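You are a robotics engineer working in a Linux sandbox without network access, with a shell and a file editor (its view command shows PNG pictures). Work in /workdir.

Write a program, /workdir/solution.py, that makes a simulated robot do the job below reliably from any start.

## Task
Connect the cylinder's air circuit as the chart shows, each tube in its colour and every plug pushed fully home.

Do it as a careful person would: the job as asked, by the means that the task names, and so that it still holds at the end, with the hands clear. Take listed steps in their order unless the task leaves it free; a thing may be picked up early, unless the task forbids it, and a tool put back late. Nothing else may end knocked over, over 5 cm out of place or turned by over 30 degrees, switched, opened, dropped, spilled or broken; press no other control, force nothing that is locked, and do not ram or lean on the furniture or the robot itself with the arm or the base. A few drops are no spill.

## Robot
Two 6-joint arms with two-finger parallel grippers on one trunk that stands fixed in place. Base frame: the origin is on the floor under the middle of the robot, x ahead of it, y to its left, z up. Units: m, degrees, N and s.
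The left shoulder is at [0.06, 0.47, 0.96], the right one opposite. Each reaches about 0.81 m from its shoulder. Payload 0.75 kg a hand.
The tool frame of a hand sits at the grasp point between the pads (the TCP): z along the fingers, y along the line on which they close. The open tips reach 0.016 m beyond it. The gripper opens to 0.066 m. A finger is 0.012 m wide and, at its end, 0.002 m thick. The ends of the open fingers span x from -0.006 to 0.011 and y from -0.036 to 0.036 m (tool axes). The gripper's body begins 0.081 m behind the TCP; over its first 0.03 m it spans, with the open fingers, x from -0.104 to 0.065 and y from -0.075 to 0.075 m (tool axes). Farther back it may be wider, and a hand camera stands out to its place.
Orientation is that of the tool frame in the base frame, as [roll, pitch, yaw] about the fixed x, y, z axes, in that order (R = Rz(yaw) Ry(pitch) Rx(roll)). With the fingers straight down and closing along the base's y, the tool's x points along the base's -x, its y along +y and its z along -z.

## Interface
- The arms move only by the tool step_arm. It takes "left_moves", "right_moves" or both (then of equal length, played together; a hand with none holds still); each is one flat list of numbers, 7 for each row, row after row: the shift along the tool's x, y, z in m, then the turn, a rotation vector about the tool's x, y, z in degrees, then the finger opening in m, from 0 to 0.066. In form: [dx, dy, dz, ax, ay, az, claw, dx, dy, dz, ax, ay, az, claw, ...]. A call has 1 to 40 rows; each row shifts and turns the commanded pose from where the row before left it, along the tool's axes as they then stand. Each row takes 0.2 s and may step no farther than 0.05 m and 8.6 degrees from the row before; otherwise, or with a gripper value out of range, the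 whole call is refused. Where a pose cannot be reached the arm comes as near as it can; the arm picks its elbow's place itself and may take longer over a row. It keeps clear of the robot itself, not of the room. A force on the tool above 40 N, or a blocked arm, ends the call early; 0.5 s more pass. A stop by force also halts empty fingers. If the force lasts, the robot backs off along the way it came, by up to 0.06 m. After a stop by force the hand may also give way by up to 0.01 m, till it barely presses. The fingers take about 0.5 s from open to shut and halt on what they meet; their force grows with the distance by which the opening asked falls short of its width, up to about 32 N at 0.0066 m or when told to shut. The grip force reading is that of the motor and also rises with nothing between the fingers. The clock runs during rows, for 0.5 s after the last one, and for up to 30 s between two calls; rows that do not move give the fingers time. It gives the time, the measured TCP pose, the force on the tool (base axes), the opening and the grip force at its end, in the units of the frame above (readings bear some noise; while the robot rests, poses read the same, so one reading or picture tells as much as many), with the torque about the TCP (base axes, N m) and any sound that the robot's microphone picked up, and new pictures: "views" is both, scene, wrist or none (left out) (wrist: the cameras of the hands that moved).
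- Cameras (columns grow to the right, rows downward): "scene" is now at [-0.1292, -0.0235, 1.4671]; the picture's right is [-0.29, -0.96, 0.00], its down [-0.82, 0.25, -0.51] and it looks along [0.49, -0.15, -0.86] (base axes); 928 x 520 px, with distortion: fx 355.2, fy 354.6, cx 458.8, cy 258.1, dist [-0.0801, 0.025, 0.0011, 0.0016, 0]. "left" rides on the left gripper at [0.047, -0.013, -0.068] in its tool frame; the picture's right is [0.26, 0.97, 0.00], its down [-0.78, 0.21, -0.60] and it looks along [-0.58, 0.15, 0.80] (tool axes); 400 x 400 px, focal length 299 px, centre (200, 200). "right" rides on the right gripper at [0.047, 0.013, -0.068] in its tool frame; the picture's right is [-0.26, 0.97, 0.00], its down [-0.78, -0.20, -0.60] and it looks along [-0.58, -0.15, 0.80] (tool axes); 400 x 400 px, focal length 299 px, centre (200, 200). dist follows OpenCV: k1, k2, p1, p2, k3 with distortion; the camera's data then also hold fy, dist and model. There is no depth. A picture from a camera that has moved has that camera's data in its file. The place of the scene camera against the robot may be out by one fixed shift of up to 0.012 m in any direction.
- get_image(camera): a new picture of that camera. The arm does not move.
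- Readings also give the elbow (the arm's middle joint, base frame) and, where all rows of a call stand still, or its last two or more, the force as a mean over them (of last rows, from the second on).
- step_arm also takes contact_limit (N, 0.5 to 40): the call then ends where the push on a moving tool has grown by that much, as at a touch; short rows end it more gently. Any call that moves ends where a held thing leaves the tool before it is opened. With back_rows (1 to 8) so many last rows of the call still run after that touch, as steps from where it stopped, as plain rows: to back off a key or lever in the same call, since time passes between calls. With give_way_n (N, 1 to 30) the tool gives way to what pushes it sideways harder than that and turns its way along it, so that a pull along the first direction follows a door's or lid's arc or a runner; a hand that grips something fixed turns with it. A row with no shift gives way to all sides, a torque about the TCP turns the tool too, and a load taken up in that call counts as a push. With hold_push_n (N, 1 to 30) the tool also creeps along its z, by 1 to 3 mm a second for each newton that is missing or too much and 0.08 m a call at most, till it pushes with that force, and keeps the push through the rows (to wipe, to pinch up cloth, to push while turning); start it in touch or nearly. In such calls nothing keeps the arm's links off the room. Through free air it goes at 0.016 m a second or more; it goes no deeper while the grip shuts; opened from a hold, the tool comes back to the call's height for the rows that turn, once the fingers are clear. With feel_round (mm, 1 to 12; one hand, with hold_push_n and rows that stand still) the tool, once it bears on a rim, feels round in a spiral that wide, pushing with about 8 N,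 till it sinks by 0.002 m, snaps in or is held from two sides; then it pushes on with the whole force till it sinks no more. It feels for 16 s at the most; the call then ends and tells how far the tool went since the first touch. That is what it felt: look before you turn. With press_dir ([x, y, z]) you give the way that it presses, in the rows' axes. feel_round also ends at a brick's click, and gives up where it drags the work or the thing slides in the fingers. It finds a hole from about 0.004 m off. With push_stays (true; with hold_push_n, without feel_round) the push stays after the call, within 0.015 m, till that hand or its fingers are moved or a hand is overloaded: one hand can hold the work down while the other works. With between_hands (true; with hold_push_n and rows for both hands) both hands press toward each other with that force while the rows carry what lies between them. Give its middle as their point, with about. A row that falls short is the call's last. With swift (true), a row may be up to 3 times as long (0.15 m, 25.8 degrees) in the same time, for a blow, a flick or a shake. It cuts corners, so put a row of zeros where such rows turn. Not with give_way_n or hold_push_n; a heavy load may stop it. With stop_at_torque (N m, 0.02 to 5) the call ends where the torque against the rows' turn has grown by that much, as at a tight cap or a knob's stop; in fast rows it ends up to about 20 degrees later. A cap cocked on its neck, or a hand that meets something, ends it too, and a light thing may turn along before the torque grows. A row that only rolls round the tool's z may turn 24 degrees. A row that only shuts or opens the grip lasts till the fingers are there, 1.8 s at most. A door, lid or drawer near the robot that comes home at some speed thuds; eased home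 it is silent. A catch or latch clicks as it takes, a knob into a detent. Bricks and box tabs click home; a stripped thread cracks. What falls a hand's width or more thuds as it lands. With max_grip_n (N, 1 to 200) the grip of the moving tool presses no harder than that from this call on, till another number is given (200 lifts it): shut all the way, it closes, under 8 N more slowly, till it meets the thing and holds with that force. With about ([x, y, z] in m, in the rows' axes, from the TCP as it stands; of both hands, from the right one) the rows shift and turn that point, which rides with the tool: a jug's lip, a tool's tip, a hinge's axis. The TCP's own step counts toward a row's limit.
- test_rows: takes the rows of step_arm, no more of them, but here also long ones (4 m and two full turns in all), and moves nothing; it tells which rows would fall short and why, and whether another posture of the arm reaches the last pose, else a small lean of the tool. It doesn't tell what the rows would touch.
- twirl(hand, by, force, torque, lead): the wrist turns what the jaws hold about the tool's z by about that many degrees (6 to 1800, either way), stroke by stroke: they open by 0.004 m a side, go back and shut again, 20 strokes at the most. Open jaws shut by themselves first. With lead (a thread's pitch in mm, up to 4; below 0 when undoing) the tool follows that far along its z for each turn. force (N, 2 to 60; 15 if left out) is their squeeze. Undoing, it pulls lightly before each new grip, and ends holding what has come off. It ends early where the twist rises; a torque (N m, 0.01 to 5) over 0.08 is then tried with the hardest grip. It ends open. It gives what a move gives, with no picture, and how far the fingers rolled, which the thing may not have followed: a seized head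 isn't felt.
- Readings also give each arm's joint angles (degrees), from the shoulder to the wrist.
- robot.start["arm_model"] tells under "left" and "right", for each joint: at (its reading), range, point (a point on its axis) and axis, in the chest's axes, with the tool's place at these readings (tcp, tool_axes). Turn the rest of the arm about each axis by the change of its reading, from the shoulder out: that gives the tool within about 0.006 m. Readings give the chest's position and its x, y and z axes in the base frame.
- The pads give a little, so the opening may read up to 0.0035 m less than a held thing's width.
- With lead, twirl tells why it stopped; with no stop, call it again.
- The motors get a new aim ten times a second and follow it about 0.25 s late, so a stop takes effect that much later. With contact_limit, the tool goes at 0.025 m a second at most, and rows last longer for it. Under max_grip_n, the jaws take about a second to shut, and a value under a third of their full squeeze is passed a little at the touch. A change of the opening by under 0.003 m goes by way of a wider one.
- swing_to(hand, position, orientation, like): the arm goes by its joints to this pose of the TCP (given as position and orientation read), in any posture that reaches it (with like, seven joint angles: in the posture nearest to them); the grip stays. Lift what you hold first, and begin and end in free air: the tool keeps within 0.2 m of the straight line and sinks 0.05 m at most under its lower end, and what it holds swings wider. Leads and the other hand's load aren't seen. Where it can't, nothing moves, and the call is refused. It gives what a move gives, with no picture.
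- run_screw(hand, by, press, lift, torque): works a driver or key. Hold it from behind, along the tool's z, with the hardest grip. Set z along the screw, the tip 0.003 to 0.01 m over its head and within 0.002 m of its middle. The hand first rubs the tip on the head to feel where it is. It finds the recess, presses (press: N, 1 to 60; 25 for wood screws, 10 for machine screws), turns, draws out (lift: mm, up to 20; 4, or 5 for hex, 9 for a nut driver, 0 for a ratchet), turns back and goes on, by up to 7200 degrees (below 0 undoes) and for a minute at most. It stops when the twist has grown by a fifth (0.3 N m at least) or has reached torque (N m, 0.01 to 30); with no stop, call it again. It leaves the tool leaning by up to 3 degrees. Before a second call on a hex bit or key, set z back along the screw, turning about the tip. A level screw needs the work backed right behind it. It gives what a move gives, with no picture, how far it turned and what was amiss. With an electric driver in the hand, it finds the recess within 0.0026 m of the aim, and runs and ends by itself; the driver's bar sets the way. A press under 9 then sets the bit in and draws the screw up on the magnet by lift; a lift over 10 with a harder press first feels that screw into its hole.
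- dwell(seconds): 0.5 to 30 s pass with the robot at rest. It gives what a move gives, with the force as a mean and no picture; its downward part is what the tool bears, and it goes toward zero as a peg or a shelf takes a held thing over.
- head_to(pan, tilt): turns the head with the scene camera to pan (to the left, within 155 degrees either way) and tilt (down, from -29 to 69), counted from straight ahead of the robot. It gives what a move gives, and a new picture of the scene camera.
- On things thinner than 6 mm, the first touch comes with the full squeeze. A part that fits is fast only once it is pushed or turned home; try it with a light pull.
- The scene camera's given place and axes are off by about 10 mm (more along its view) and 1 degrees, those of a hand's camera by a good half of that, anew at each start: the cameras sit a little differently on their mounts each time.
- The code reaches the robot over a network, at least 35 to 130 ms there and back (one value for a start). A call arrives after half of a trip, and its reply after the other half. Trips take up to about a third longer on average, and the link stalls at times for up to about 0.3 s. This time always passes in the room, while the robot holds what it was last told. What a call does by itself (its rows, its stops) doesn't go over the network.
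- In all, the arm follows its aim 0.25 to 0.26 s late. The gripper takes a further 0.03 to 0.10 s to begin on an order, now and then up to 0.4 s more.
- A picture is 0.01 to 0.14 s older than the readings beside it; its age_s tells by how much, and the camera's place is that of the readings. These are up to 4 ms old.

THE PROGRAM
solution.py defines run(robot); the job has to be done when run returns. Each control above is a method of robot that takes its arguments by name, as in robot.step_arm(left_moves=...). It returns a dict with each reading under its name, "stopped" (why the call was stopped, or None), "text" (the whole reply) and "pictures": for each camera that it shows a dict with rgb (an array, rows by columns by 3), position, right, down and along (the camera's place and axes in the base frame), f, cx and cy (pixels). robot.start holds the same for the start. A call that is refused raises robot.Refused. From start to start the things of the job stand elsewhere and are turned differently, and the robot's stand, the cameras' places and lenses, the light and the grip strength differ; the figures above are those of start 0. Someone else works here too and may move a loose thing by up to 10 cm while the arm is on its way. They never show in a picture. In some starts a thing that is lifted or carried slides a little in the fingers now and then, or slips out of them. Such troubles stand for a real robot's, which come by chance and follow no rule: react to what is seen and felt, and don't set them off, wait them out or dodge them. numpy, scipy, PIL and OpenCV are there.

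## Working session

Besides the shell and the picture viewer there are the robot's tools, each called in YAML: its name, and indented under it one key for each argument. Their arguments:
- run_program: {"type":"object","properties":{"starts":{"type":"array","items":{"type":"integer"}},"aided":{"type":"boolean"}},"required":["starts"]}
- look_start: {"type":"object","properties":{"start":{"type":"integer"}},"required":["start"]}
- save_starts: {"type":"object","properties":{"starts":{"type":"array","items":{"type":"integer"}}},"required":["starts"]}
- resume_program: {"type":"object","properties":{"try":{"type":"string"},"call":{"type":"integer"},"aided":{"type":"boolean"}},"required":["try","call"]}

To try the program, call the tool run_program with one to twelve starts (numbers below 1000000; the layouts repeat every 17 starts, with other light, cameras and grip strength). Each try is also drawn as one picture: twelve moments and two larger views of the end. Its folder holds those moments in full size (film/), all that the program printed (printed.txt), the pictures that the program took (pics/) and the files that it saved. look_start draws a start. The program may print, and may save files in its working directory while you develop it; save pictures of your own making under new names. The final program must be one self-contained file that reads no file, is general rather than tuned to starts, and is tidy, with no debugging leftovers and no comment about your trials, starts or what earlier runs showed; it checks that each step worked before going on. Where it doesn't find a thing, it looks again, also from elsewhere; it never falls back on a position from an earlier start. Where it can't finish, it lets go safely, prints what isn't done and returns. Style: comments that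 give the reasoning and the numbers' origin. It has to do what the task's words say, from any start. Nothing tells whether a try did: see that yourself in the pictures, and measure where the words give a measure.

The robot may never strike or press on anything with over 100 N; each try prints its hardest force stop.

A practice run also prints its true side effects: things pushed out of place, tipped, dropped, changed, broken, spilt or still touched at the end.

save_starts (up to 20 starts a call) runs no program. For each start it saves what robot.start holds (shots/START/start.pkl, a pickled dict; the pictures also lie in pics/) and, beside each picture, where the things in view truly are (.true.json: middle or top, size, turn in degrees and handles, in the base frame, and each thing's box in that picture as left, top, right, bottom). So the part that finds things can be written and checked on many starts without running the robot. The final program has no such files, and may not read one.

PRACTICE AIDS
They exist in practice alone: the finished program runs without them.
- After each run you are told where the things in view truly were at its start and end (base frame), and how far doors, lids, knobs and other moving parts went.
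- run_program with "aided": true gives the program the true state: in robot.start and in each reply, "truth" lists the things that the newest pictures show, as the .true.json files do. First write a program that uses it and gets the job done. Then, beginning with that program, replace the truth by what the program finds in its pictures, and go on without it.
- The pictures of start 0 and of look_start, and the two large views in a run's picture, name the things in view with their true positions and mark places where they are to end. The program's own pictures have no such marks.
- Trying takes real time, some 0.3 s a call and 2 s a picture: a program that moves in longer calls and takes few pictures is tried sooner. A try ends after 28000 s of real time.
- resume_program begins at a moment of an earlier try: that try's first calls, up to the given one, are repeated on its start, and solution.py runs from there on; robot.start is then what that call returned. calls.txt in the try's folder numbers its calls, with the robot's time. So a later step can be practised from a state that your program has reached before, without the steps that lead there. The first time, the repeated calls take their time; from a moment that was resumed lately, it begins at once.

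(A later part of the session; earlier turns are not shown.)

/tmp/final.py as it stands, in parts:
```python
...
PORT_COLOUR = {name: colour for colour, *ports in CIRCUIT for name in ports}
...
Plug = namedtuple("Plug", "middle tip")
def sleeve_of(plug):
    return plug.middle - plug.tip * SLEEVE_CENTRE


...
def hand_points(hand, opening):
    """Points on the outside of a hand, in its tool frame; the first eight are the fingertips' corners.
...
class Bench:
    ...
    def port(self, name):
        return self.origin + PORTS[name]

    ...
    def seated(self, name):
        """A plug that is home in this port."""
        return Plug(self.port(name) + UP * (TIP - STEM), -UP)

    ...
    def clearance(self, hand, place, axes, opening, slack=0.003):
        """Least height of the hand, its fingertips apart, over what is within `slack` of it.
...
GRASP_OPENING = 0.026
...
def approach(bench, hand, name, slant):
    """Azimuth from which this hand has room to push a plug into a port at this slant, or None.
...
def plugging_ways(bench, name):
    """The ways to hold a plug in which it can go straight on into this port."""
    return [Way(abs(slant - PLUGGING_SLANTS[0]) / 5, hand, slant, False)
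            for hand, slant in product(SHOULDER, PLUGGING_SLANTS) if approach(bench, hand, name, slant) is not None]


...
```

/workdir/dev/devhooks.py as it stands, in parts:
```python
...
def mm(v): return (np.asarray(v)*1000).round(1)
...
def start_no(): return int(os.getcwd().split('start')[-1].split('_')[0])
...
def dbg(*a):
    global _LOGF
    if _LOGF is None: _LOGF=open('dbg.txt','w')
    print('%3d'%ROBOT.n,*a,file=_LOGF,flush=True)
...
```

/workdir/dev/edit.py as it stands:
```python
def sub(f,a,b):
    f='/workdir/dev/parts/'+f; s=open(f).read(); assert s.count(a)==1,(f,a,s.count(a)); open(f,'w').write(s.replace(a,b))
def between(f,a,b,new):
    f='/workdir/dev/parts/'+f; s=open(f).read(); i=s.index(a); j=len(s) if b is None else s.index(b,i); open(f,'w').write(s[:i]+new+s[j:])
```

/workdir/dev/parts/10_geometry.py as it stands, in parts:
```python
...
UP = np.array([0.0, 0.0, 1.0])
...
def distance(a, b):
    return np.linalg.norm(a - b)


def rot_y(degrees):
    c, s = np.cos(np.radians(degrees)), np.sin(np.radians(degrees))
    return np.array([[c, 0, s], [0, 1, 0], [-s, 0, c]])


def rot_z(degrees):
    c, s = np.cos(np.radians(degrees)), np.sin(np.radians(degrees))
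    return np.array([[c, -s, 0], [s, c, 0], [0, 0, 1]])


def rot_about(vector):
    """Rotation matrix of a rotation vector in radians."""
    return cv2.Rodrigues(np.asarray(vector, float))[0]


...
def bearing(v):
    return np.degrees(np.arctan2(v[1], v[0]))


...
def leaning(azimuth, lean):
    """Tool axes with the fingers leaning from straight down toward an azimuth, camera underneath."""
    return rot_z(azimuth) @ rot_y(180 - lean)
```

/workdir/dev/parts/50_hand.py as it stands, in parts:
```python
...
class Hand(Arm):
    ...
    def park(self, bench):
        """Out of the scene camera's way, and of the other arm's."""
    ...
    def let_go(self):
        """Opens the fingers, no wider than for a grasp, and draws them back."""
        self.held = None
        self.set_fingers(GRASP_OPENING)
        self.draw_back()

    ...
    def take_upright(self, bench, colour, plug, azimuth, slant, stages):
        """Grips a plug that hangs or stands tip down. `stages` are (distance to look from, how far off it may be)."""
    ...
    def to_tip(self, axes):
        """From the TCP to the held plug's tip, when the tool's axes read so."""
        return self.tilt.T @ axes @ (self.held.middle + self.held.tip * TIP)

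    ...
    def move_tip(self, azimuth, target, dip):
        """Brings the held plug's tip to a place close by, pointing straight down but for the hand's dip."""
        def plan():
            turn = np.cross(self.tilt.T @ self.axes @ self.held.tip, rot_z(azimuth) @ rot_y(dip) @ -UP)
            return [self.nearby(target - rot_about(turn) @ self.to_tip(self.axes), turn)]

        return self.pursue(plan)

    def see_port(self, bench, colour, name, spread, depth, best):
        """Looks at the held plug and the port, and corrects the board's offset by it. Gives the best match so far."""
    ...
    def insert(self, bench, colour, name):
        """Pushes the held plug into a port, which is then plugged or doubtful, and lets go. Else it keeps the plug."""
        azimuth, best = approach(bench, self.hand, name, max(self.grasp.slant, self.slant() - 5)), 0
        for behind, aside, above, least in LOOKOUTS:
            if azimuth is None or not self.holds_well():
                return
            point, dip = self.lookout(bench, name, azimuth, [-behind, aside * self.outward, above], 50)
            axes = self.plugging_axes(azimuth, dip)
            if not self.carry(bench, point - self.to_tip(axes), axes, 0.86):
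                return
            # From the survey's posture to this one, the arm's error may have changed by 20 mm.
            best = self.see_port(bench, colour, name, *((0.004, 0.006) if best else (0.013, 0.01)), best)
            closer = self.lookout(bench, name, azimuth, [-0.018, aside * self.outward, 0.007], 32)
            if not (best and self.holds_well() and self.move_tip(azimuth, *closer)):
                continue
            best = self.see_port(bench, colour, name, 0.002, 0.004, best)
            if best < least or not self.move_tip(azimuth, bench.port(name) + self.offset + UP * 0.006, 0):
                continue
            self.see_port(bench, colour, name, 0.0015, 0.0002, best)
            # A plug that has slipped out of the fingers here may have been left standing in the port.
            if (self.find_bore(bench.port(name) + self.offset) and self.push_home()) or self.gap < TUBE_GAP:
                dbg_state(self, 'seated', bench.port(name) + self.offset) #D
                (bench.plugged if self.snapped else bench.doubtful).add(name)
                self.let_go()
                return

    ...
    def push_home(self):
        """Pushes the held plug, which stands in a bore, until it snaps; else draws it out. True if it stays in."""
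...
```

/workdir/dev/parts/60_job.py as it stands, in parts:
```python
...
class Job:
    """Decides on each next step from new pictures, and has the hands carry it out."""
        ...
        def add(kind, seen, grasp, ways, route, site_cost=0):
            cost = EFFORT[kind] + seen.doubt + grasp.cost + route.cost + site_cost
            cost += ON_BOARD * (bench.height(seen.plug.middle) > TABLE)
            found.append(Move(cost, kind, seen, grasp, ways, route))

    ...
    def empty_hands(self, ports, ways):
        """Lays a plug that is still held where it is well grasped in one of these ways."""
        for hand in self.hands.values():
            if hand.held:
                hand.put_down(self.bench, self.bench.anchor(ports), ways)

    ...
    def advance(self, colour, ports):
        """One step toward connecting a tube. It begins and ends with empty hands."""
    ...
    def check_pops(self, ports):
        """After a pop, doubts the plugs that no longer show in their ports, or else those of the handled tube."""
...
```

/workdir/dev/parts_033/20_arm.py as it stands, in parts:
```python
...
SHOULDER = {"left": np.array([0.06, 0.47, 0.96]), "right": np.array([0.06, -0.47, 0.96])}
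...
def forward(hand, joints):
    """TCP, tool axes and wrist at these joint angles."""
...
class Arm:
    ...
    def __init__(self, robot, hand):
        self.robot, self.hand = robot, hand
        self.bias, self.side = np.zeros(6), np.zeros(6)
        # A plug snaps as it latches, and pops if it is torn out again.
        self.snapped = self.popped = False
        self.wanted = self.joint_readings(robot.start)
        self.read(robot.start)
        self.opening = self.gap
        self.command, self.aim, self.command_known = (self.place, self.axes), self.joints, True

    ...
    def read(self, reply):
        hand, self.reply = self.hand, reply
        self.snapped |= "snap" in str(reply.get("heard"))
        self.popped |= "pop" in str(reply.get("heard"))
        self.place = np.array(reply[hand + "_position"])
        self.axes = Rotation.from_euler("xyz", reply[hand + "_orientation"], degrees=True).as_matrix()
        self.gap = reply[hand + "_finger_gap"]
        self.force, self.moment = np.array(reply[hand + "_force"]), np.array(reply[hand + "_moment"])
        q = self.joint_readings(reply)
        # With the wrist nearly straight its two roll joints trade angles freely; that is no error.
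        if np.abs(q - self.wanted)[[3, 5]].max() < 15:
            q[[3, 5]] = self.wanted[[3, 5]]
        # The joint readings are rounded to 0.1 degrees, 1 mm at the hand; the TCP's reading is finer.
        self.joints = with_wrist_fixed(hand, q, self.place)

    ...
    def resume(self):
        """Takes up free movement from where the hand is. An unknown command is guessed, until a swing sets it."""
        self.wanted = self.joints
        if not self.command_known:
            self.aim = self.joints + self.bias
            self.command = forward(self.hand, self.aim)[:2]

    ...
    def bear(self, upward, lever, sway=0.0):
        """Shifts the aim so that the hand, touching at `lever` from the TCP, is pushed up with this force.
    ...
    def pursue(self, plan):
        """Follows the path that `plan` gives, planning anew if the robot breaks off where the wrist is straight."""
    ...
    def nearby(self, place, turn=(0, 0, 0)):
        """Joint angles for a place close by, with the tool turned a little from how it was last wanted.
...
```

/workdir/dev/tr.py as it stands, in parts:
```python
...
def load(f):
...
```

```bash
cd /workdir; sed -n 1403,1464p /tmp/final_034.py; sed -n 1509,1558p /tmp/final_034.py
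```

```text
    def pick(self, bench, colour, plug, grasp):
        """Takes up a plug that this hand has inspected. False, with the hand empty, if that fails."""
        def pose(plug, grasp):
            # Following a tip that is raised by more than 5 degrees would bring the gripper's motor down on the table.
            tip = unit(heading(bearing(plug.tip)) + UP * np.clip(plug.tip[2], -0.26, 0.09))
            return grasp_pose(Plug(plug.middle, tip), grasp)

        # The fingers are wider open for the close look, so as not to hide the sleeve.
        self.opening = 0.033
        place, axes = pose(plug, grasp._replace(along=0))
        arrived = self.carry(bench, place + UP * 0.022, axes, place[2] + 0.07, 0.025)
        plug = arrived and self.see_lying(bench, colour, plug, 0.015)
        if not plug:
            return False
        self.opening, place = grasp.opening, pose(plug, grasp)[0]
        heights = (0.009,)
        if grasp.opening < GRASP_OPENING:
            self.set_fingers(grasp.opening)
            heights = (0.02, 0.009)
        return self.reach_down(place, heights) and self.grip(colour, grasp, 0.025)

    def reach_down(self, place, heights):
        """Lowers the open fingers round a plug, halting at these heights over `place`. If they miss, draws back."""
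        if not self.reply["stopped"] and all(self.settle(place + UP * height, 0.001, 0.003) for height in heights):
            self.follow([self.nearby(place)], press=0)
            if self.place[2] > place[2] + 0.001 and self.force[2] < 8:
                self.follow([self.nearby(place)], press=2)
        # Any higher, and the fingertips would not reach the plug's axis: they have landed on something.
        if self.place[2] > place[2] + 0.007 or self.reply["stopped"]:
            self.draw_back()
            return False
        # Fingers that bear hard on the table would jam in shutting.
        if self.force[2] > 10:
            self.follow([self.nearby(self.place + UP * 0.001)], press=0)
        return True

    def drag(self, bench, colour, grasp, drag):
        """Takes a tube by a free stretch and carries that off, so that its plug comes out into the open."""
        place, axes = grasp_pose(grip_on_tube(bench, drag.stretch), grasp)
        self.opening = 0.05
        if not self.carry(bench, place + axes @ [0.015, 0, -0.06], axes, 0.98):
            return
        # Two looks, from either side, show how high the tube runs as well as where.
        views, middle = [], self.place
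        for aside in (-0.02, 0.02):
            self.follow([self.nearby(middle + axes[:, 1] * aside)])
            views.append(self.look())
        shift, match = fit_stretch(views, colour, drag.stretch + self.offset)
        self.opening, place = grasp.opening, place + self.offset + shift
        # A tube that is found matches about 0.5.
        if match < 0.3 or not self.settle(place - axes[:, 2] * 0.04, 0.001, 0.003):
            return
        # Its height is still unsure by 10 mm, so the fingers may meet the bench first. They then ease off.
        if not self.creep(self.nearby(place), 0.004, 0.007):
            self.follow([self.nearby(self.place + UP * 0.001)], press=0)
        self.set_fingers(0.0)
        for pose in drag.poses:
            # A tube that is caught holds the hand back. At 25 mm that is a pull of 20 N, which may tear a plug out.
            holds = EMPTY_GAP < self.gap < 2 * TUBE_GAP
            if not (holds and self.creep(inverse(self.hand, *pose, self.joints), 0.015, 0.012)):
                break
        self.let_go()
    def hang(self, bench, point):
        """Lifts the whole tube, brings its free plug to hang at this point, and lets its swinging die down."""
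        place, azimuth = hanging_pose(self.hand, point)
        done = self.carry(bench, place, self.plugging_axes(azimuth), 1.15)
        self.wait(2)
        return done

    def take_over(self, bench, colour, giver):
        """Takes the free plug of the tube that the other hand holds, in mid-air, and then the whole tube."""
        azimuth, stages = self.azimuth_to(MEETING_POINT), ((0.13, 0.12), (0.04, 0.03), (0, 0.02))
        if not giver.hang(bench, MEETING_POINT):
            return False
        if not self.take_upright(bench, colour, Plug(MEETING_POINT, -UP), azimuth, 53, stages):
            return False
        # The hands now change heights, so that the plug which is let go already hangs from its tube.
        if self.travel(at_height(self.place - heading(azimuth) * 0.08, 1.17), self.axes):
            giver.travel(at_height(giver.place, 0.925), giver.axes)
        if self.gap < TUBE_GAP:
            self.let_go()
            return False
        giver.let_go()
        giver.park(bench)
        return True

    def lay_tail(self, bench, site, port):
        """Sets the tube's free plug down beyond a site, from where it then trails toward the port."""
        midway = at_height(0.45 * landing(site) + 0.55 * port, 0.96)
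        axes = self.plugging_axes(self.azimuth_to(midway))
        return self.hang(bench, over_landing(site)) and self.travel(midway, axes, 0.015)

    def lay_at(self, bench, site, grasp, height):
        """Lowers the held plug onto a site. It comes from behind, so that its tube trails. True if it got there."""
        place, axes = grasp_pose(site, grasp)
        starts = [place - site.tip * back + UP * (0.07 + back / 2) for back in (0.1, 0.05, 0)]
        above = next((point for point in starts if within_reach(self.hand, point, axes)), starts[-1])
        if not (self.carry(bench, above, axes, height) and self.travel(place + UP * 0.02, axes)):
            return False
        self.follow([self.nearby(place + UP * 0.004)])
        return True

    def put_down(self, bench, anchor, ways):
        """Lays the held plug where it is well grasped in one of these ways, or else where this hand gets it again."""
        way = Way(0, self.hand, self.grasp.slant, self.grasp.flipped)
        for wanted in (ways, ways_of(self.hand, CARRYING_WAYS)):
            _, site = laying_site(bench, resting_sites(bench, anchor, wanted), way) or (0, None)
            # A loose tube is lifted clear of the board; one that is plugged in would not reach so high.
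            if site and self.gap > EMPTY_GAP and self.lay_at(bench, site, Grasp(*way), 0.88 if anchor else 1.1):
                break
        self.let_go()
```

```bash
cd /workdir/dev; cp -r parts parts_034; grep -n "def move_tip" -A8 parts/50_hand.py; grep -n "def push_again" -A16 parts/50_hand.py; grep -n "def settle_doubt" -A62 parts/60_job.py | cut -c1-160
```

```text
369:    def move_tip(self, azimuth, target, dip):
370-        """Brings the held plug's tip to a place close by, pointing straight down but for the hand's dip."""
371-        def plan():
372-            turn = np.cross(self.tilt.T @ self.axes @ self.held.tip, rot_z(azimuth) @ rot_y(dip) @ -UP)
373-            return [self.nearby(target - rot_about(turn) @ self.to_tip(self.axes), turn)]
374-
375-        return self.pursue(plan)
376-
377-    def see_port(self, bench, colour, name, spread, depth, best):
481:    def push_again(self, bench, colour, name, slant):
482-        """Grips a doubtful plug where it stands. If it now snaps, or again cannot be drawn out, it is home."""
483-        plug = Plug(bench.seated(name).middle + self.offset + UP * 0.002, -UP)
484-        azimuth = approach(bench, self.hand, name, slant)
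485-        self.opening, self.snapped = GRASP_OPENING, False
486-        if not self.take_upright(bench, colour, plug, azimuth, slant, ((0.035, 0.02), (0.01, 0.012))):
487-            return
488-        if self.push_home():
489-            bench.plugged.add(name)
490-            self.let_go()
491-        else:
492-            self.insert(bench, colour, name)
493-
494-
259:    def settle_doubt(self, colour, ports, name):
260-        """Has the nearer hand try the plug that may stand in a port."""
261-        bench = self.bench
262-        bench.doubtful.discard(name)
263-        bench.plugged.discard(name)
264-        ways = plugging_ways(bench, name)
265-        dbg('RECHECK', name, ways[:1]) #D
266-        if ways:
267-            way = min(ways, key=lambda way: way.cost + 10 * distance(bench.port(name), SHOULDER[way.hand]))
268-            self.park()
269-            self.hands[way.hand].push_again(bench, colour, name, way.slant)
270-            self.empty_hands(ports, ways)
271-
272-    def advance(self, colour, ports):
273-        """One step toward connecting a tube. It begins and ends with empty hands."""
274-        bench = self.bench
275-        self.empty_hands(ports, CARRYING_WAYS)
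276-        if doubted := [name for name in ports if name in bench.doubtful]:
277-            self.settle_doubt(colour, ports, doubted[0])
278-        elif move := self.choose(colour, ports):
279-            dbg('MOVE', colour, move.kind, move.route.hand, move.route.port, '%.1f' % move.cost, tuple(move.grasp[1:]), mm(move.sighting.plug.middle - bench
280-            self.make(move, colour)
281-            self.empty_hands(ports, move.route.ways)
282-        else:
283-            # A plug that lies nowhere may already stand in its port.
284-            view = self.scene()
285-            bench.doubtful |= {name for name in set(ports) - bench.plugged if shows_plugged(view, bench, name)}
286-
287-    def check_pops(self, ports):
288-        """After a pop, doubts the plugs that no longer show in their ports, or else those of the handled tube."""
289-        if any(hand.popped for hand in self.hands.values()):
290-            bench, view = self.bench, self.scene()
291-            missing = {name for name in bench.plugged if not shows_plugged(view, bench, name)}
292-            bench.doubtful |= missing or bench.plugged & set(ports)
293-            for hand in self.hands.values():
294-                hand.popped = False
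295-
296-    def unfinished(self):
297-        return [tube for tube in CIRCUIT if not set(tube[1:]) <= self.bench.plugged - self.bench.doubtful]
298-
299-    def connect_all(self):
300-        """Works on the first tube that is not done, until each is done or has used up its steps."""
301-        steps = dict.fromkeys(CIRCUIT, 0)
302-        while tubes := [tube for tube in self.unfinished() if steps[tube] < MOST_STEPS]:
303-            colour, *ports = tubes[0]
304-            steps[tubes[0]] += 1
305-            try:
306-                self.advance(colour, ports)
307-                self.check_pops(ports)
308-            except Exception as error:
309-                import traceback; dbg('!! EXC', traceback.format_exc()) #D
310-                # The next step starts from new pictures, so one that breaks off need not end the job.
311-                print(f"A step with the {colour} tube broke off: {error}")
312-
313-    def withdraw(self):
314-        """Leaves the hands open, empty and clear of the bench."""
315-        for hand in self.hands.values():
316-            if hand.held:
317-                hand.let_go()
318-        self.park()
319-
320-
321-def run(robot):
```

```bash
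cd /workdir/dev; python3 - <<'E'
from edit import *
between('50_hand.py','    def move_tip(','    def see_port(','''    def move_tip(self, bench, azimuth, target, dip):
        """Brings the held plug's tip to a place close by, pointing straight down but for the hand's dip.

        With its wrist nearly straight, the hand may swing round by 30 degrees for that. It stays where it is,
        and gives False, if it would then bear on a seated plug, whose top 0.012 m count as soft tube.
        """
        def plan():
            turn = np.cross(self.tilt.T @ self.axes @ self.held.tip, rot_z(azimuth) @ rot_y(dip) @ -UP)
            goal = self.nearby(target - rot_about(turn) @ self.to_tip(self.axes), turn)
            place, axes, _ = forward(self.hand, goal)
            room = bench.clearance(self.hand, place - self.offset, axes, self.opening, -0.003)
            if room < 0: dbg('  room', mm(room), 'swing %d' % (bearing(axes[:, 2]) - azimuth), 'REFUSED' * int(room <= -0.012)) #D
            return [goal] if room > -0.012 else None

        return self.pursue(plan)

''')
sub('50_hand.py','self.move_tip(azimuth, *closer)','self.move_tip(bench, azimuth, *closer)')
sub('50_hand.py','self.move_tip(azimuth, bench.port','self.move_tip(bench, azimuth, bench.port')
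between('50_hand.py','    def push_again(',None,'''    def take_seated(self, bench, name, slant):
        """Grips the plug that stands in a port. False if there is none, or if the fingers miss it."""
        plug = Plug(bench.seated(name).middle + self.offset + UP * 0.002, -UP)
        azimuth = approach(bench, self.hand, name, slant)
        self.opening, self.snapped = GRASP_OPENING, False
        return self.take_upright(bench, PORT_COLOUR[name], plug, azimuth, slant, ((0.035, 0.02), (0.01, 0.012)))

    def push_again(self, bench, name):
        """Tries the gripped plug in its port. If it now snaps, or again cannot be drawn out, it is home."""
        if self.push_home():
            bench.plugged.add(name)
            self.let_go()
        else:
            self.insert(bench, PORT_COLOUR[name], name)

    def press_down(self):
        """Pushes the gripped plug, which is latched already, down to its stop, and lets go."""
        lever = self.to_tip(self.axes)
        for force, sway in ((12, 0), (14, 9), (0, 0)):
            self.bear(force, lever, sway)
        self.resume()
        self.let_go()


''')
between('60_job.py','    def settle_doubt(','    def advance(','''    def regrip(self, name):
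        """Has the nearer hand grip the plug that may stand in a port, which then counts as free. That hand, or None."""
        bench = self.bench
        bench.plugged.discard(name)
        ways = plugging_ways(bench, name)
        dbg('RECHECK', name, ways[:1]) #D
        if not ways:
            return None
        way = min(ways, key=lambda way: way.cost + 10 * distance(bench.port(name), SHOULDER[way.hand]))
        self.park()
        hand = self.hands[way.hand]
        return hand if hand.take_seated(bench, name, way.slant) else None

    def settle_doubt(self, ports, name):
        self.bench.doubtful.discard(name)
        if hand := self.regrip(name):
            hand.push_again(self.bench, name)
            self.empty_hands(ports, plugging_ways(self.bench, name))

''')
sub('60_job.py','self.settle_doubt(colour, ports, doubted[0])','self.settle_doubt(ports, doubted[0])')
sub('60_job.py','    def unfinished(self):','''    def check_knocks(self, seated):
        """Presses down those of these plugs that a hand may have run into, and so lifted by their 2 mm of play."""
        bench, points = self.bench, []
        for hand in self.hands.values():
            points += [place + hand_points(hand.hand, GRASP_OPENING) @ axes.T for place, axes in hand.knocks]
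            hand.knocks = []
        for name in sorted(seated & bench.plugged - bench.doubtful) if points else ():
            # The hand's points lie up to 0.03 m apart, and a plug has its own width.
            if np.linalg.norm(np.vstack(points) - sleeve_of(bench.seated(name)), axis=1).min() < 0.025:
                if hand := self.regrip(name):
                    dbg('  PRESS', name) #D
                    hand.press_down()
                bench.plugged.add(name)

    def unfinished(self):''')
sub('60_job.py','''                self.advance(colour, ports)
                self.check_pops(ports)
''','''                seated = set(self.bench.plugged)
                self.advance(colour, ports)
                self.check_pops(ports)
                self.check_knocks(seated)
''')
sub('20_arm.py','''        self.snapped = self.popped = False
''','''        self.snapped = self.popped = False
        # The poses in which the hand has run into something.
        self.knocks = []
''')
sub('20_arm.py','''        self.gap = reply[hand + "_finger_gap"]
''','''        if any(reason in str(reply.get("stopped")) for reason in ("passed its limit", "blocked")):
            self.knocks.append((self.place, self.axes))
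        self.gap = reply[hand + "_finger_gap"]
''')
E
cat > exp/knock.py <<'E'
# stress: after some steps a knock is feigned at one seated plug
DBG_SCENES=False
RND=np.random.default_rng(start_no()); _ck=Job.check_knocks; DONE=set()
def check_knocks(self,seated):
    left=sorted(seated-DONE)
    if left and len(self.bench.plugged)>=4 and (RND.random()<0.5 or len(self.bench.plugged)==10):
        name=left[RND.integers(len(left))]; DONE.add(name)
        self.hands['left'].knocks.append((sleeve_of(self.bench.seated(name))+UP*0.016,leaning(0,0))); dbg('FEIGN',name)
    _ck(self,seated)
Job.check_knocks=check_knocks
E
./build.sh dev exp/knock.py; grep -n '"stopped"' parts/*.py | cut -c1-150; python3 - <<'E'
import pickle
s=pickle.load(open(__import__('glob').glob('/workdir/shots/*/start.pkl')[0],'rb')); print(list(s))
print({1,2,3} & {1,2} - {1})
E
```

```text
parts/20_arm.py:99:        if any(reason in str(reply.get("stopped")) for reason in ("passed its limit", "blocked")):
parts/20_arm.py:138:            if self.reply["stopped"] or "out of reach" in self.reply["text"]:
parts/20_arm.py:161:        self.command_known = bool(self.reply["stopped"])
parts/20_arm.py:182:        if reply["stopped"]:
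parts/20_arm.py:240:            if not path or self.reply["stopped"]:
parts/20_arm.py:280:            if self.reply["stopped"] or self.force[2] > 15:
parts/50_hand.py:207:        if not self.reply["stopped"] and all(self.settle(place + UP * height, 0.001, 0.003) for height in heights):
parts/50_hand.py:213:        if self.place[2] > place[2] + 0.007 or self.reply["stopped"]:
['stopped', 'text', 't', 'left_position', 'left_orientation', 'left_force', 'left_moment', 'left_finger_gap', 'left_grip_force', 'left_joint angles', 'left_elbow', 'right_position', 'right_orientation', 'right_force', 'right_moment', 'right_finger_gap', 'right_grip_force', 'right_joint angles', 'right_elbow', 'chest position', 'chest axes', 'head pan, tilt', 'pictures', 'arm_model']
{2}
```

run_program:
  starts: [140,146,147,148,149,150,151,152]

```text
start 140: the program ran to its end; ended at 2406 s after 1411 calls; force stops 0; side effects: none; picture: runs/043_start140/film.png
truly, at the start (base frame, m): blue air tube middle [0.35, 0.413, 0.743]; blue tube plug middle [0.284, 0.323, 0.746], turned -23.0 degrees; blue tube plug middle [0.332, 0.303, 0.746], turned -23.0 degrees; blue air tube middle [0.639, -0.286, 0.743]; blue tube plug middle [0.614, -0.177, 0.746], turned -1.0 degrees; blue tube plug middle [0.666, -0.177, 0.746], turned -1.0 degrees; yellow air tube middle [0.49, -0.309, 0.743]; yellow tube plug middle [0.431, -0.214, 0.746], turned 18.0 degrees; yellow tube plug middle [0.48, -0.197, 0.746], turned 18.0 degrees; red air tube middle [0.547, 0.444, 0.743]; red tube plug middle [0.536, 0.332, 0.746], turned 8.0 degrees; red tube plug middle [0.588, 0.34, 0.746], turned 8.0 degrees; red air tube middle [0.469, 0.426, 0.743]; red tube plug middle [0.429,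 0.321, 0.746], turned -7.0 degrees; red tube plug middle [0.481, 0.314, 0.746], turned -7.0 degrees; circuit chart middle [0.765, 0.12, 0.873], turned -94.0 degrees
truly, at the end (base frame, m): blue air tube middle [0.469, 0.22, 0.798]; blue tube plug middle [0.481, 0.17, 0.799], turned 177.0 degrees; blue tube plug middle [0.396, 0.19, 0.799], turned -112.0 degrees; blue air tube middle [0.437, 0.026, 0.815]; blue tube plug middle [0.405, -0.038, 0.799], turned 63.0 degrees; blue tube plug middle [0.396, 0.14, 0.799], turned 51.0 degrees; yellow air tube middle [0.436, 0.061, 0.812]; yellow tube plug middle [0.481, 0.128, 0.799], turned 94.0 degrees; yellow tube plug middle [0.431, 0.026, 0.8], turned 76.0 degrees; red air tube middle [0.501, 0.079, 0.811]; red tube plug middle [0.571, 0.095, 0.799], turned -175.0 degrees; red tube plug middle [0.457, -0.016, 0.799], turned 97.0 degrees; red air tube middle [0.514, -0.007, 0.803]; red tube plug middle [0.457, -0.062, 0.799], turned -65.0 degrees; red tube plug middle [0.571, -0.024, 0.799], turned 66.0 degrees

start 146: the program ran to its end; ended at 1042 s after 559 calls; force stops 0; side effects: none; picture: runs/043_start146/film.png
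truly, at the start (base frame, m): blue air tube middle [0.463, 0.429, 0.743]; blue tube plug middle [0.394, 0.341, 0.746], turned -24.0 degrees; blue tube plug middle [0.441, 0.32, 0.746], turned -24.0 degrees; blue air tube middle [0.61, -0.325, 0.743]; blue tube plug middle [0.582, -0.216, 0.746], turned 1.0 degrees; blue tube plug middle [0.634, -0.215, 0.746], turned 1.0 degrees; yellow air tube middle [0.503, -0.306, 0.743]; yellow tube plug middle [0.457, -0.204, 0.746], turned 11.0 degrees; yellow tube plug middle [0.509, -0.194, 0.746], turned 11.0 degrees; red air tube middle [0.703, 0.443, 0.743]; red tube plug middle [0.632, 0.357, 0.746], turned -26.0 degrees; red tube plug middle [0.678, 0.334, 0.746], turned -26.0 degrees; red air tube middle [0.547, 0.442, 0.743]; red tube plug middle [0.521, 0.333, 0.746], turned 0.0 degrees; red tube plug middle [0.573, 0.332, 0.746], turned 0.0 degrees
truly, at the end (base frame, m): blue air tube middle [0.543, 0.213, 0.817]; blue tube plug middle [0.531, 0.17, 0.799], turned 169.0 degrees; blue tube plug middle [0.446, 0.19, 0.799], turned -106.0 degrees; blue air tube middle [0.478, 0.022, 0.841]; blue tube plug middle [0.455, -0.038, 0.799], turned 83.0 degrees; blue tube plug middle [0.446, 0.14, 0.799], turned 27.0 degrees; yellow air tube middle [0.49, 0.101, 0.802]; yellow tube plug middle [0.481, 0.026, 0.799], turned -47.0 degrees; yellow tube plug middle [0.531, 0.128, 0.799], turned 173.0 degrees; red air tube middle [0.594, 0.043, 0.812]; red tube plug middle [0.621, 0.095, 0.799], turned -170.0 degrees; red tube plug middle [0.507, -0.016, 0.799], turned 172.0 degrees; red air tube middle [0.594, -0.081, 0.796]; red tube plug middle [0.621, -0.025, 0.799], turned 81.0 degrees; red tube plug middle [0.507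, -0.062, 0.799], turned 114.0 degrees

start 147: the program ran to its end; ended at 901 s after 470 calls; force stops 0; side effects: none; picture: runs/043_start147/film.png
truly, at the start (base frame, m): blue air tube middle [0.279, 0.415, 0.743]; blue tube plug middle [0.317, 0.31, 0.746], turned 33.0 degrees; blue tube plug middle [0.361, 0.339, 0.746], turned 33.0 degrees; blue air tube middle [0.666, -0.287, 0.743]; blue tube plug middle [0.615, -0.187, 0.746], turned 14.0 degrees; blue tube plug middle [0.665, -0.175, 0.746], turned 14.0 degrees; yellow air tube middle [0.345, -0.307, 0.743]; yellow tube plug middle [0.345, -0.195, 0.746], turned -13.0 degrees; yellow tube plug middle [0.396, -0.207, 0.746], turned -13.0 degrees; red air tube middle [0.61, 0.424, 0.743]; red tube plug middle [0.567, 0.321, 0.746], turned -9.0 degrees; red tube plug middle [0.619, 0.312, 0.746], turned -9.0 degrees; red air tube middle [0.495, 0.434, 0.743]; red tube plug middle [0.458, 0.328, 0.746], turned -6.0 degrees; red tube plug middle [0.51, 0.323, 0.746], turned -6.0 degrees
truly, at the end (base frame, m): blue air tube middle [0.476, 0.221, 0.804]; blue tube plug middle [0.396, 0.19, 0.799], turned 103.0 degrees; blue tube plug middle [0.481, 0.17, 0.8], turned 154.0 degrees; blue air tube middle [0.441, 0.03, 0.836]; blue tube plug middle [0.405, -0.038, 0.799], turned 66.0 degrees; blue tube plug middle [0.396, 0.14, 0.799], turned 61.0 degrees; yellow air tube middle [0.468, 0.022, 0.835]; yellow tube plug middle [0.431, 0.026, 0.799], turned 83.0 degrees; yellow tube plug middle [0.481, 0.128, 0.799], turned 4.0 degrees; red air tube middle [0.52, 0.039, 0.807]; red tube plug middle [0.571, 0.095, 0.799], turned 177.0 degrees; red tube plug middle [0.457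, -0.016, 0.799], turned 146.0 degrees; red air tube middle [0.515, -0.033, 0.795]; red tube plug middle [0.457, -0.062, 0.799], turned -119.0 degrees; red tube plug middle [0.571, -0.025, 0.799], turned 67.0 degrees

start 148: the program ran to its end; ended at 1226 s after 620 calls; force stops 0; side effects: none; picture: runs/043_start148/film.png
truly, at the start (base frame, m): blue air tube middle [0.267, 0.315, 0.743]; blue tube plug middle [0.292, 0.206, 0.746], turned 27.0 degrees; blue tube plug middle [0.339, 0.229, 0.746], turned 27.0 degrees; blue air tube middle [0.455, -0.368, 0.743]; blue tube plug middle [0.472, -0.257, 0.746], turned -22.0 degrees; blue tube plug middle [0.52, -0.276, 0.746], turned -22.0 degrees; yellow air tube middle [0.263, -0.383, 0.743]; yellow tube plug middle [0.271, -0.271, 0.746], turned -17.0 degrees; yellow tube plug middle [0.32, -0.287, 0.746], turned -17.0 degrees; red air tube middle [0.528, 0.34, 0.743]; red tube plug middle [0.488, 0.236, 0.746], turned -8.0 degrees; red tube plug middle [0.54, 0.229, 0.746], turned -8.0 degrees; red air tube middle [0.421, 0.312, 0.743]; red tube plug middle [0.395, 0.203, 0.746], turned 0.0 degrees; red tube plug middle [0.447, 0.203, 0.746], turned 0.0 degrees
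truly, at the end (base frame, m): blue air tube middle [0.417, 0.129, 0.876]; blue tube plug middle [0.431, 0.07, 0.799], turned 129.0 degrees; blue tube plug middle [0.346, 0.09, 0.799], turned 158.0 degrees; blue air tube middle [0.403, -0.034, 0.846]; blue tube plug middle [0.355, -0.137, 0.8], turned 98.0 degrees; blue tube plug middle [0.346, 0.04, 0.799], turned 28.0 degrees; yellow air tube middle [0.425, -0.066, 0.828]; yellow tube plug middle [0.431, 0.028, 0.799], turned 63.0 degrees; yellow tube plug middle [0.381, -0.074, 0.799], turned 90.0 degrees; red air tube middle [0.478, -0.06, 0.802]; red tube plug middle [0.521, -0.005, 0.799], turned 157.0 degrees; red tube plug middle [0.407, -0.116, 0.799], turned 129.0 degrees; red air tube middle [0.497, -0.184, 0.794]; red tube plug middle [0.407, -0.162, 0.799], turned 87.0 degrees; red tube plug middle [0.521, -0.125, 0.799], turned -9.0 degrees

start 149: the program ran to its end; ended at 970 s after 511 calls; force stops 0; side effects: none; picture: runs/043_start149/film.png
truly, at the start (base frame, m): blue air tube middle [0.397, 0.308, 0.743]; blue tube plug middle [0.377, 0.199, 0.746], turned 2.0 degrees; blue tube plug middle [0.428, 0.201, 0.746], turned 5.0 degrees; blue air tube middle [0.594, -0.437, 0.743]; blue tube plug middle [0.609, -0.326, 0.746], turned -21.0 degrees; blue tube plug middle [0.658, -0.345, 0.746], turned -21.0 degrees; yellow air tube middle [0.404, -0.419, 0.743]; yellow tube plug middle [0.413, -0.308, 0.746], turned -18.0 degrees; yellow tube plug middle [0.463, -0.324, 0.746], turned -18.0 degrees; red air tube middle [0.563, 0.292, 0.743]; red tube plug middle [0.602, 0.187, 0.746], turned 34.0 degrees; red tube plug middle [0.645, 0.216, 0.746], turned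 34.0 degrees; red air tube middle [0.476, 0.253, 0.743]; red tube plug middle [0.485, 0.141, 0.746], turned 16.0 degrees; red tube plug middle [0.534, 0.157, 0.746], turned 19.0 degrees; hand wheel middle [0.46, 0.835, 0.747], turned -90.0 degrees
truly, at the end (base frame, m): blue air tube middle [0.522, 0.068, 0.798]; blue tube plug middle [0.531, 0.02, 0.799], turned 172.0 degrees; blue tube plug middle [0.446, 0.04, 0.799], turned -131.0 degrees; blue air tube middle [0.491, -0.128, 0.842]; blue tube plug middle [0.456, -0.188, 0.8], turned 77.0 degrees; blue tube plug middle [0.446, -0.01, 0.799], turned 32.0 degrees; yellow air tube middle [0.49, -0.074, 0.809]; yellow tube plug middle [0.481, -0.124, 0.799], turned 84.0 degrees; yellow tube plug middle [0.531, -0.022, 0.799], turned 66.0 degrees; red air tube middle [0.59, -0.12, 0.811]; red tube plug middle [0.621, -0.055, 0.799], turned -51.0 degrees; red tube plug middle [0.507, -0.166, 0.799], turned 49.0 degrees; red air tube middle [0.585, -0.194, 0.809]; red tube plug middle [0.621, -0.175, 0.799], turned 61.0 degrees; red tube plug middle [0.507, -0.212, 0.799], turned 84.0 degrees

start 150: the program ran to its end; ended at 923 s after 503 calls; force stops 0; side effects: none; picture: runs/043_start150/film.png
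truly, at the start (base frame, m): blue air tube middle [0.317, 0.313, 0.743]; blue tube plug middle [0.331, 0.202, 0.746], turned 21.0 degrees; blue tube plug middle [0.38, 0.221, 0.746], turned 21.0 degrees; blue air tube middle [0.596, -0.419, 0.743]; blue tube plug middle [0.517, -0.339, 0.746], turned 31.0 degrees; blue tube plug middle [0.561, -0.312, 0.746], turned 31.0 degrees; yellow air tube middle [0.353, -0.387, 0.743]; yellow tube plug middle [0.312, -0.283, 0.746], turned 8.0 degrees; yellow tube plug middle [0.363, -0.276, 0.746], turned 8.0 degrees; red air tube middle [0.57, 0.318, 0.743]; red tube plug middle [0.544, 0.209, 0.746], turned 0.0 degrees; red tube plug middle [0.596, 0.208, 0.746], turned 0.0 degrees; red air tube middle [0.492, 0.328, 0.743]; red tube plug middle [0.448, 0.225, 0.746], turned -10.0 degrees; red tube plug middle [0.499, 0.216, 0.746], turned -10.0 degrees; circuit chart middle [0.758, 0.07, 0.873], turned -96.0 degrees
truly, at the end (base frame, m): blue air tube middle [0.463, 0.117, 0.795]; blue tube plug middle [0.481, 0.07, 0.799], turned 161.0 degrees; blue tube plug middle [0.396, 0.09, 0.798], turned -152.0 degrees; blue air tube middle [0.434, -0.078, 0.825]; blue tube plug middle [0.405, -0.138, 0.799], turned 87.0 degrees; blue tube plug middle [0.397, 0.04, 0.799], turned 45.0 degrees; yellow air tube middle [0.469, -0.04, 0.841]; yellow tube plug middle [0.431, -0.073, 0.8], turned 95.0 degrees; yellow tube plug middle [0.481, 0.028, 0.799], turned 10.0 degrees; red air tube middle [0.532, -0.028, 0.803]; red tube plug middle [0.457, -0.116, 0.799], turned 146.0 degrees; red tube plug middle [0.571, -0.005, 0.799], turned -175.0 degrees; red air tube middle [0.511, -0.141, 0.795]; red tube plug middle [0.457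, -0.162, 0.799], turned -100.0 degrees; red tube plug middle [0.571, -0.125, 0.799], turned 62.0 degrees

start 151: the program ran to its end; ended at 896 s after 499 calls; force stops 0; side effects: none; picture: runs/043_start151/film.png
truly, at the start (base frame, m): blue air tube middle [0.339, 0.264, 0.743]; blue tube plug middle [0.28, 0.169, 0.746], turned -19.0 degrees; blue tube plug middle [0.329, 0.152, 0.746], turned -19.0 degrees; blue air tube middle [0.592, -0.423, 0.743]; blue tube plug middle [0.525, -0.333, 0.746], turned 23.0 degrees; blue tube plug middle [0.573, -0.313, 0.746], turned 23.0 degrees; yellow air tube middle [0.385, -0.431, 0.743]; yellow tube plug middle [0.328, -0.334, 0.746], turned 17.0 degrees; yellow tube plug middle [0.378, -0.319, 0.746], turned 17.0 degrees; red air tube middle [0.511, 0.304, 0.743]; red tube plug middle [0.49, 0.194, 0.746], turned 3.0 degrees; red tube plug middle [0.542, 0.196, 0.746], turned 3.0 degrees; red air tube middle [0.421, 0.3, 0.743]; red tube plug middle [0.387, 0.194, 0.746], turned -5.0 degrees; red tube plug middle [0.439, 0.189, 0.746], turned -5.0 degrees; circuit chart middle [0.694, 0.007, 0.873], turned -84.0 degrees
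truly, at the end (base frame, m): blue air tube middle [0.427, 0.064, 0.799]; blue tube plug middle [0.431, 0.02, 0.799], turned 149.0 degrees; blue tube plug middle [0.346, 0.04, 0.799], turned -161.0 degrees; blue air tube middle [0.355, -0.125, 0.812]; blue tube plug middle [0.346, -0.01, 0.799], turned 136.0 degrees; blue tube plug middle [0.355, -0.188, 0.799], turned 57.0 degrees; yellow air tube middle [0.458, -0.082, 0.817]; yellow tube plug middle [0.431, -0.022, 0.799], turned 124.0 degrees; yellow tube plug middle [0.381, -0.124, 0.799], turned 72.0 degrees; red air tube middle [0.484, -0.101, 0.807]; red tube plug middle [0.521, -0.055, 0.799], turned 142.0 degrees; red tube plug middle [0.407, -0.166, 0.799], turned 180.0 degrees; red air tube middle [0.472, -0.194, 0.798]; red tube plug middle [0.407, -0.212, 0.799], turned -100.0 degrees; red tube plug middle [0.521, -0.175, 0.799], turned 75.0 degrees

start 152: the program ran to its end; ended at 943 s after 523 calls; force stops 0; side effects: none; picture: runs/043_start152/film.png
truly, at the start (base frame, m): blue air tube middle [0.339, 0.461, 0.743]; blue tube plug middle [0.299, 0.357, 0.746], turned -8.0 degrees; blue tube plug middle [0.35, 0.35, 0.746], turned -8.0 degrees; blue air tube middle [0.521, -0.221, 0.743]; blue tube plug middle [0.505, -0.109, 0.746], turned -5.0 degrees; blue tube plug middle [0.557, -0.114, 0.746], turned -5.0 degrees; yellow air tube middle [0.41, -0.214, 0.743]; yellow tube plug middle [0.353, -0.117, 0.746], turned 17.0 degrees; yellow tube plug middle [0.403, -0.102, 0.746], turned 17.0 degrees; red air tube middle [0.534, 0.514, 0.743]; red tube plug middle [0.487, 0.412, 0.746], turned -12.0 degrees; red tube plug middle [0.538, 0.402, 0.746],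 turned -12.0 degrees; red air tube middle [0.412, 0.514, 0.743]; red tube plug middle [0.39, 0.404, 0.746], turned 2.0 degrees; red tube plug middle [0.442, 0.406, 0.746], turned 2.0 degrees; circuit chart middle [0.71, 0.207, 0.873], turned -83.0 degrees
truly, at the end (base frame, m): blue air tube middle [0.415, 0.267, 0.797]; blue tube plug middle [0.431, 0.22, 0.799], turned 178.0 degrees; blue tube plug middle [0.346, 0.24, 0.8], turned -126.0 degrees; blue air tube middle [0.356, 0.071, 0.809]; blue tube plug middle [0.346, 0.189, 0.799], turned 128.0 degrees; blue tube plug middle [0.355, 0.012, 0.799], turned 76.0 degrees; yellow air tube middle [0.423, 0.101, 0.805]; yellow tube plug middle [0.381, 0.076, 0.799], turned 72.0 degrees; yellow tube plug middle [0.431, 0.178, 0.799], turned 25.0 degrees; red air tube middle [0.477, 0.126, 0.8]; red tube plug middle [0.407, 0.034, 0.799], turned 118.0 degrees; red tube plug middle [0.521, 0.145, 0.799], turned -171.0 degrees; red air tube middle [0.477, 0.016, 0.809]; red tube plug middle [0.521, 0.025, 0.799], turned 166.0 degrees; red tube plug middle [0.407, -0.012, 0.799], turned 96.0 degrees
```

```bash
cd /workdir; python3 dev/seq.py 043; for d in runs/043_start*; do echo ${d:9} $(grep -h "FEIGN\|PRESS\|room\|pop\|EXC" $d/dbg.txt | grep -v option | awk '{$1=$1};1' | tr '\n' ';'); done
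```

```text
140 h+ pSR pSM2 pSC d+ pSM4 pSM14 p+*2 R? d+ p- R? pn R0 d+ l+ R? d+ p+ R? p+ d+ pSP2 pSP1 R0 pSA pSM1 R? pSB R?
146 hSR pSM2 l+ pSC pSM4 hSP2 R? pSM14 R? pSP1 pSA R? pSM1 pSB R?
147 hSR pSM2 pSC pSM4 pSM14 pSP2 pSP1 pSA pSM1 R? pSB R?
148 h+ pSR pSM2 pSC pSM4 pSM14 pSP2 p+ pSA R? pSP1 pSM1 R? pSB R?
149 hSR pSM2 hSM4 pSC R? pSM14 R? pSP2 pSP1 R? pSA R? pSM1 pSB R?
150 hSR pSM2 pSC pn l+ pSM4 R? pSM14 pSP2 R? pSP1 pSA pSM1 pSB R?
151 hSR pSM2 pSC pSM4 R? pSM14 pSP2 pSP1 R? pSA R? pSM1 pSB R?
152 pSR pSM2 pSC pSM4 R? pSM14 R? pSP2 pSP1 d+ pSA pSM1 R? pSB R?
[('R0', 2), ('R?', 31), ('d+', 6), ('h+', 2), ('hS', 7), ('l+', 3), ('p+', 5), ('p-', 1), ('pS', 73), ('pn', 2)]
start140 417 room -27.5 swing 24 REFUSED;437 room -20.2 swing 17 REFUSED;439 room -17.1 swing 20 REFUSED;487 room -36.7 swing 27 REFUSED;510 room -9.1 swing 27;511 room -8.9 swing 29;512 room -8.8 swing 30;513 room -8.8 swing 30;515 room -33.3 swing 28 REFUSED;522 FEIGN M14;537 PRESS M14;629 FEIGN M4;644 FEIGN M2;787 FEIGN C;803 PRESS C;944 room -12.8 swing 12 REFUSED;946 room -19.8 swing 22 REFUSED;948 room -4.3 swing 4;950 room -20.0 swing 19 REFUSED;952 room -24.9 swing 25 REFUSED;957 FEIGN R;975 PRESS R;1025 room -9.4 swing 1;1074 room -1.9 swing 0;1187 room -5.8 swing 5;1254 FEIGN P2;1337 FEIGN A;1351 PRESS A;1385 FEIGN M1;1403 PRESS M1;
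start146 269 FEIGN R;283 PRESS R;320 FEIGN M2;334 PRESS M2;446 FEIGN P2;464 PRESS P2;532 FEIGN A;550 PRESS A;
start147 411 FEIGN M2;448 FEIGN A;462 PRESS A;
start148 462 FEIGN M4;476 PRESS M4;544 FEIGN R;560 PRESS R;594 FEIGN P2;612 PRESS P2;
start149 211 room -6.3 swing 1;228 FEIGN R;267 FEIGN C;281 PRESS C;350 FEIGN M4;364 PRESS M4;402 FEIGN M14;417 PRESS M14;483 FEIGN M2;503 PRESS M2;
start150 215 FEIGN M2;229 PRESS M2;297 FEIGN R;312 PRESS R;476 FEIGN A;495 PRESS A;
start151 190 FEIGN R;204 PRESS R;311 FEIGN M14;326 PRESS M14;387 FEIGN C;402 PRESS C;477 FEIGN A;491 PRESS A;
start152 170 FEIGN M2;186 PRESS M2;224 FEIGN C;242 PRESS C;467 FEIGN P1;501 FEIGN M1;515 PRESS M1;
```

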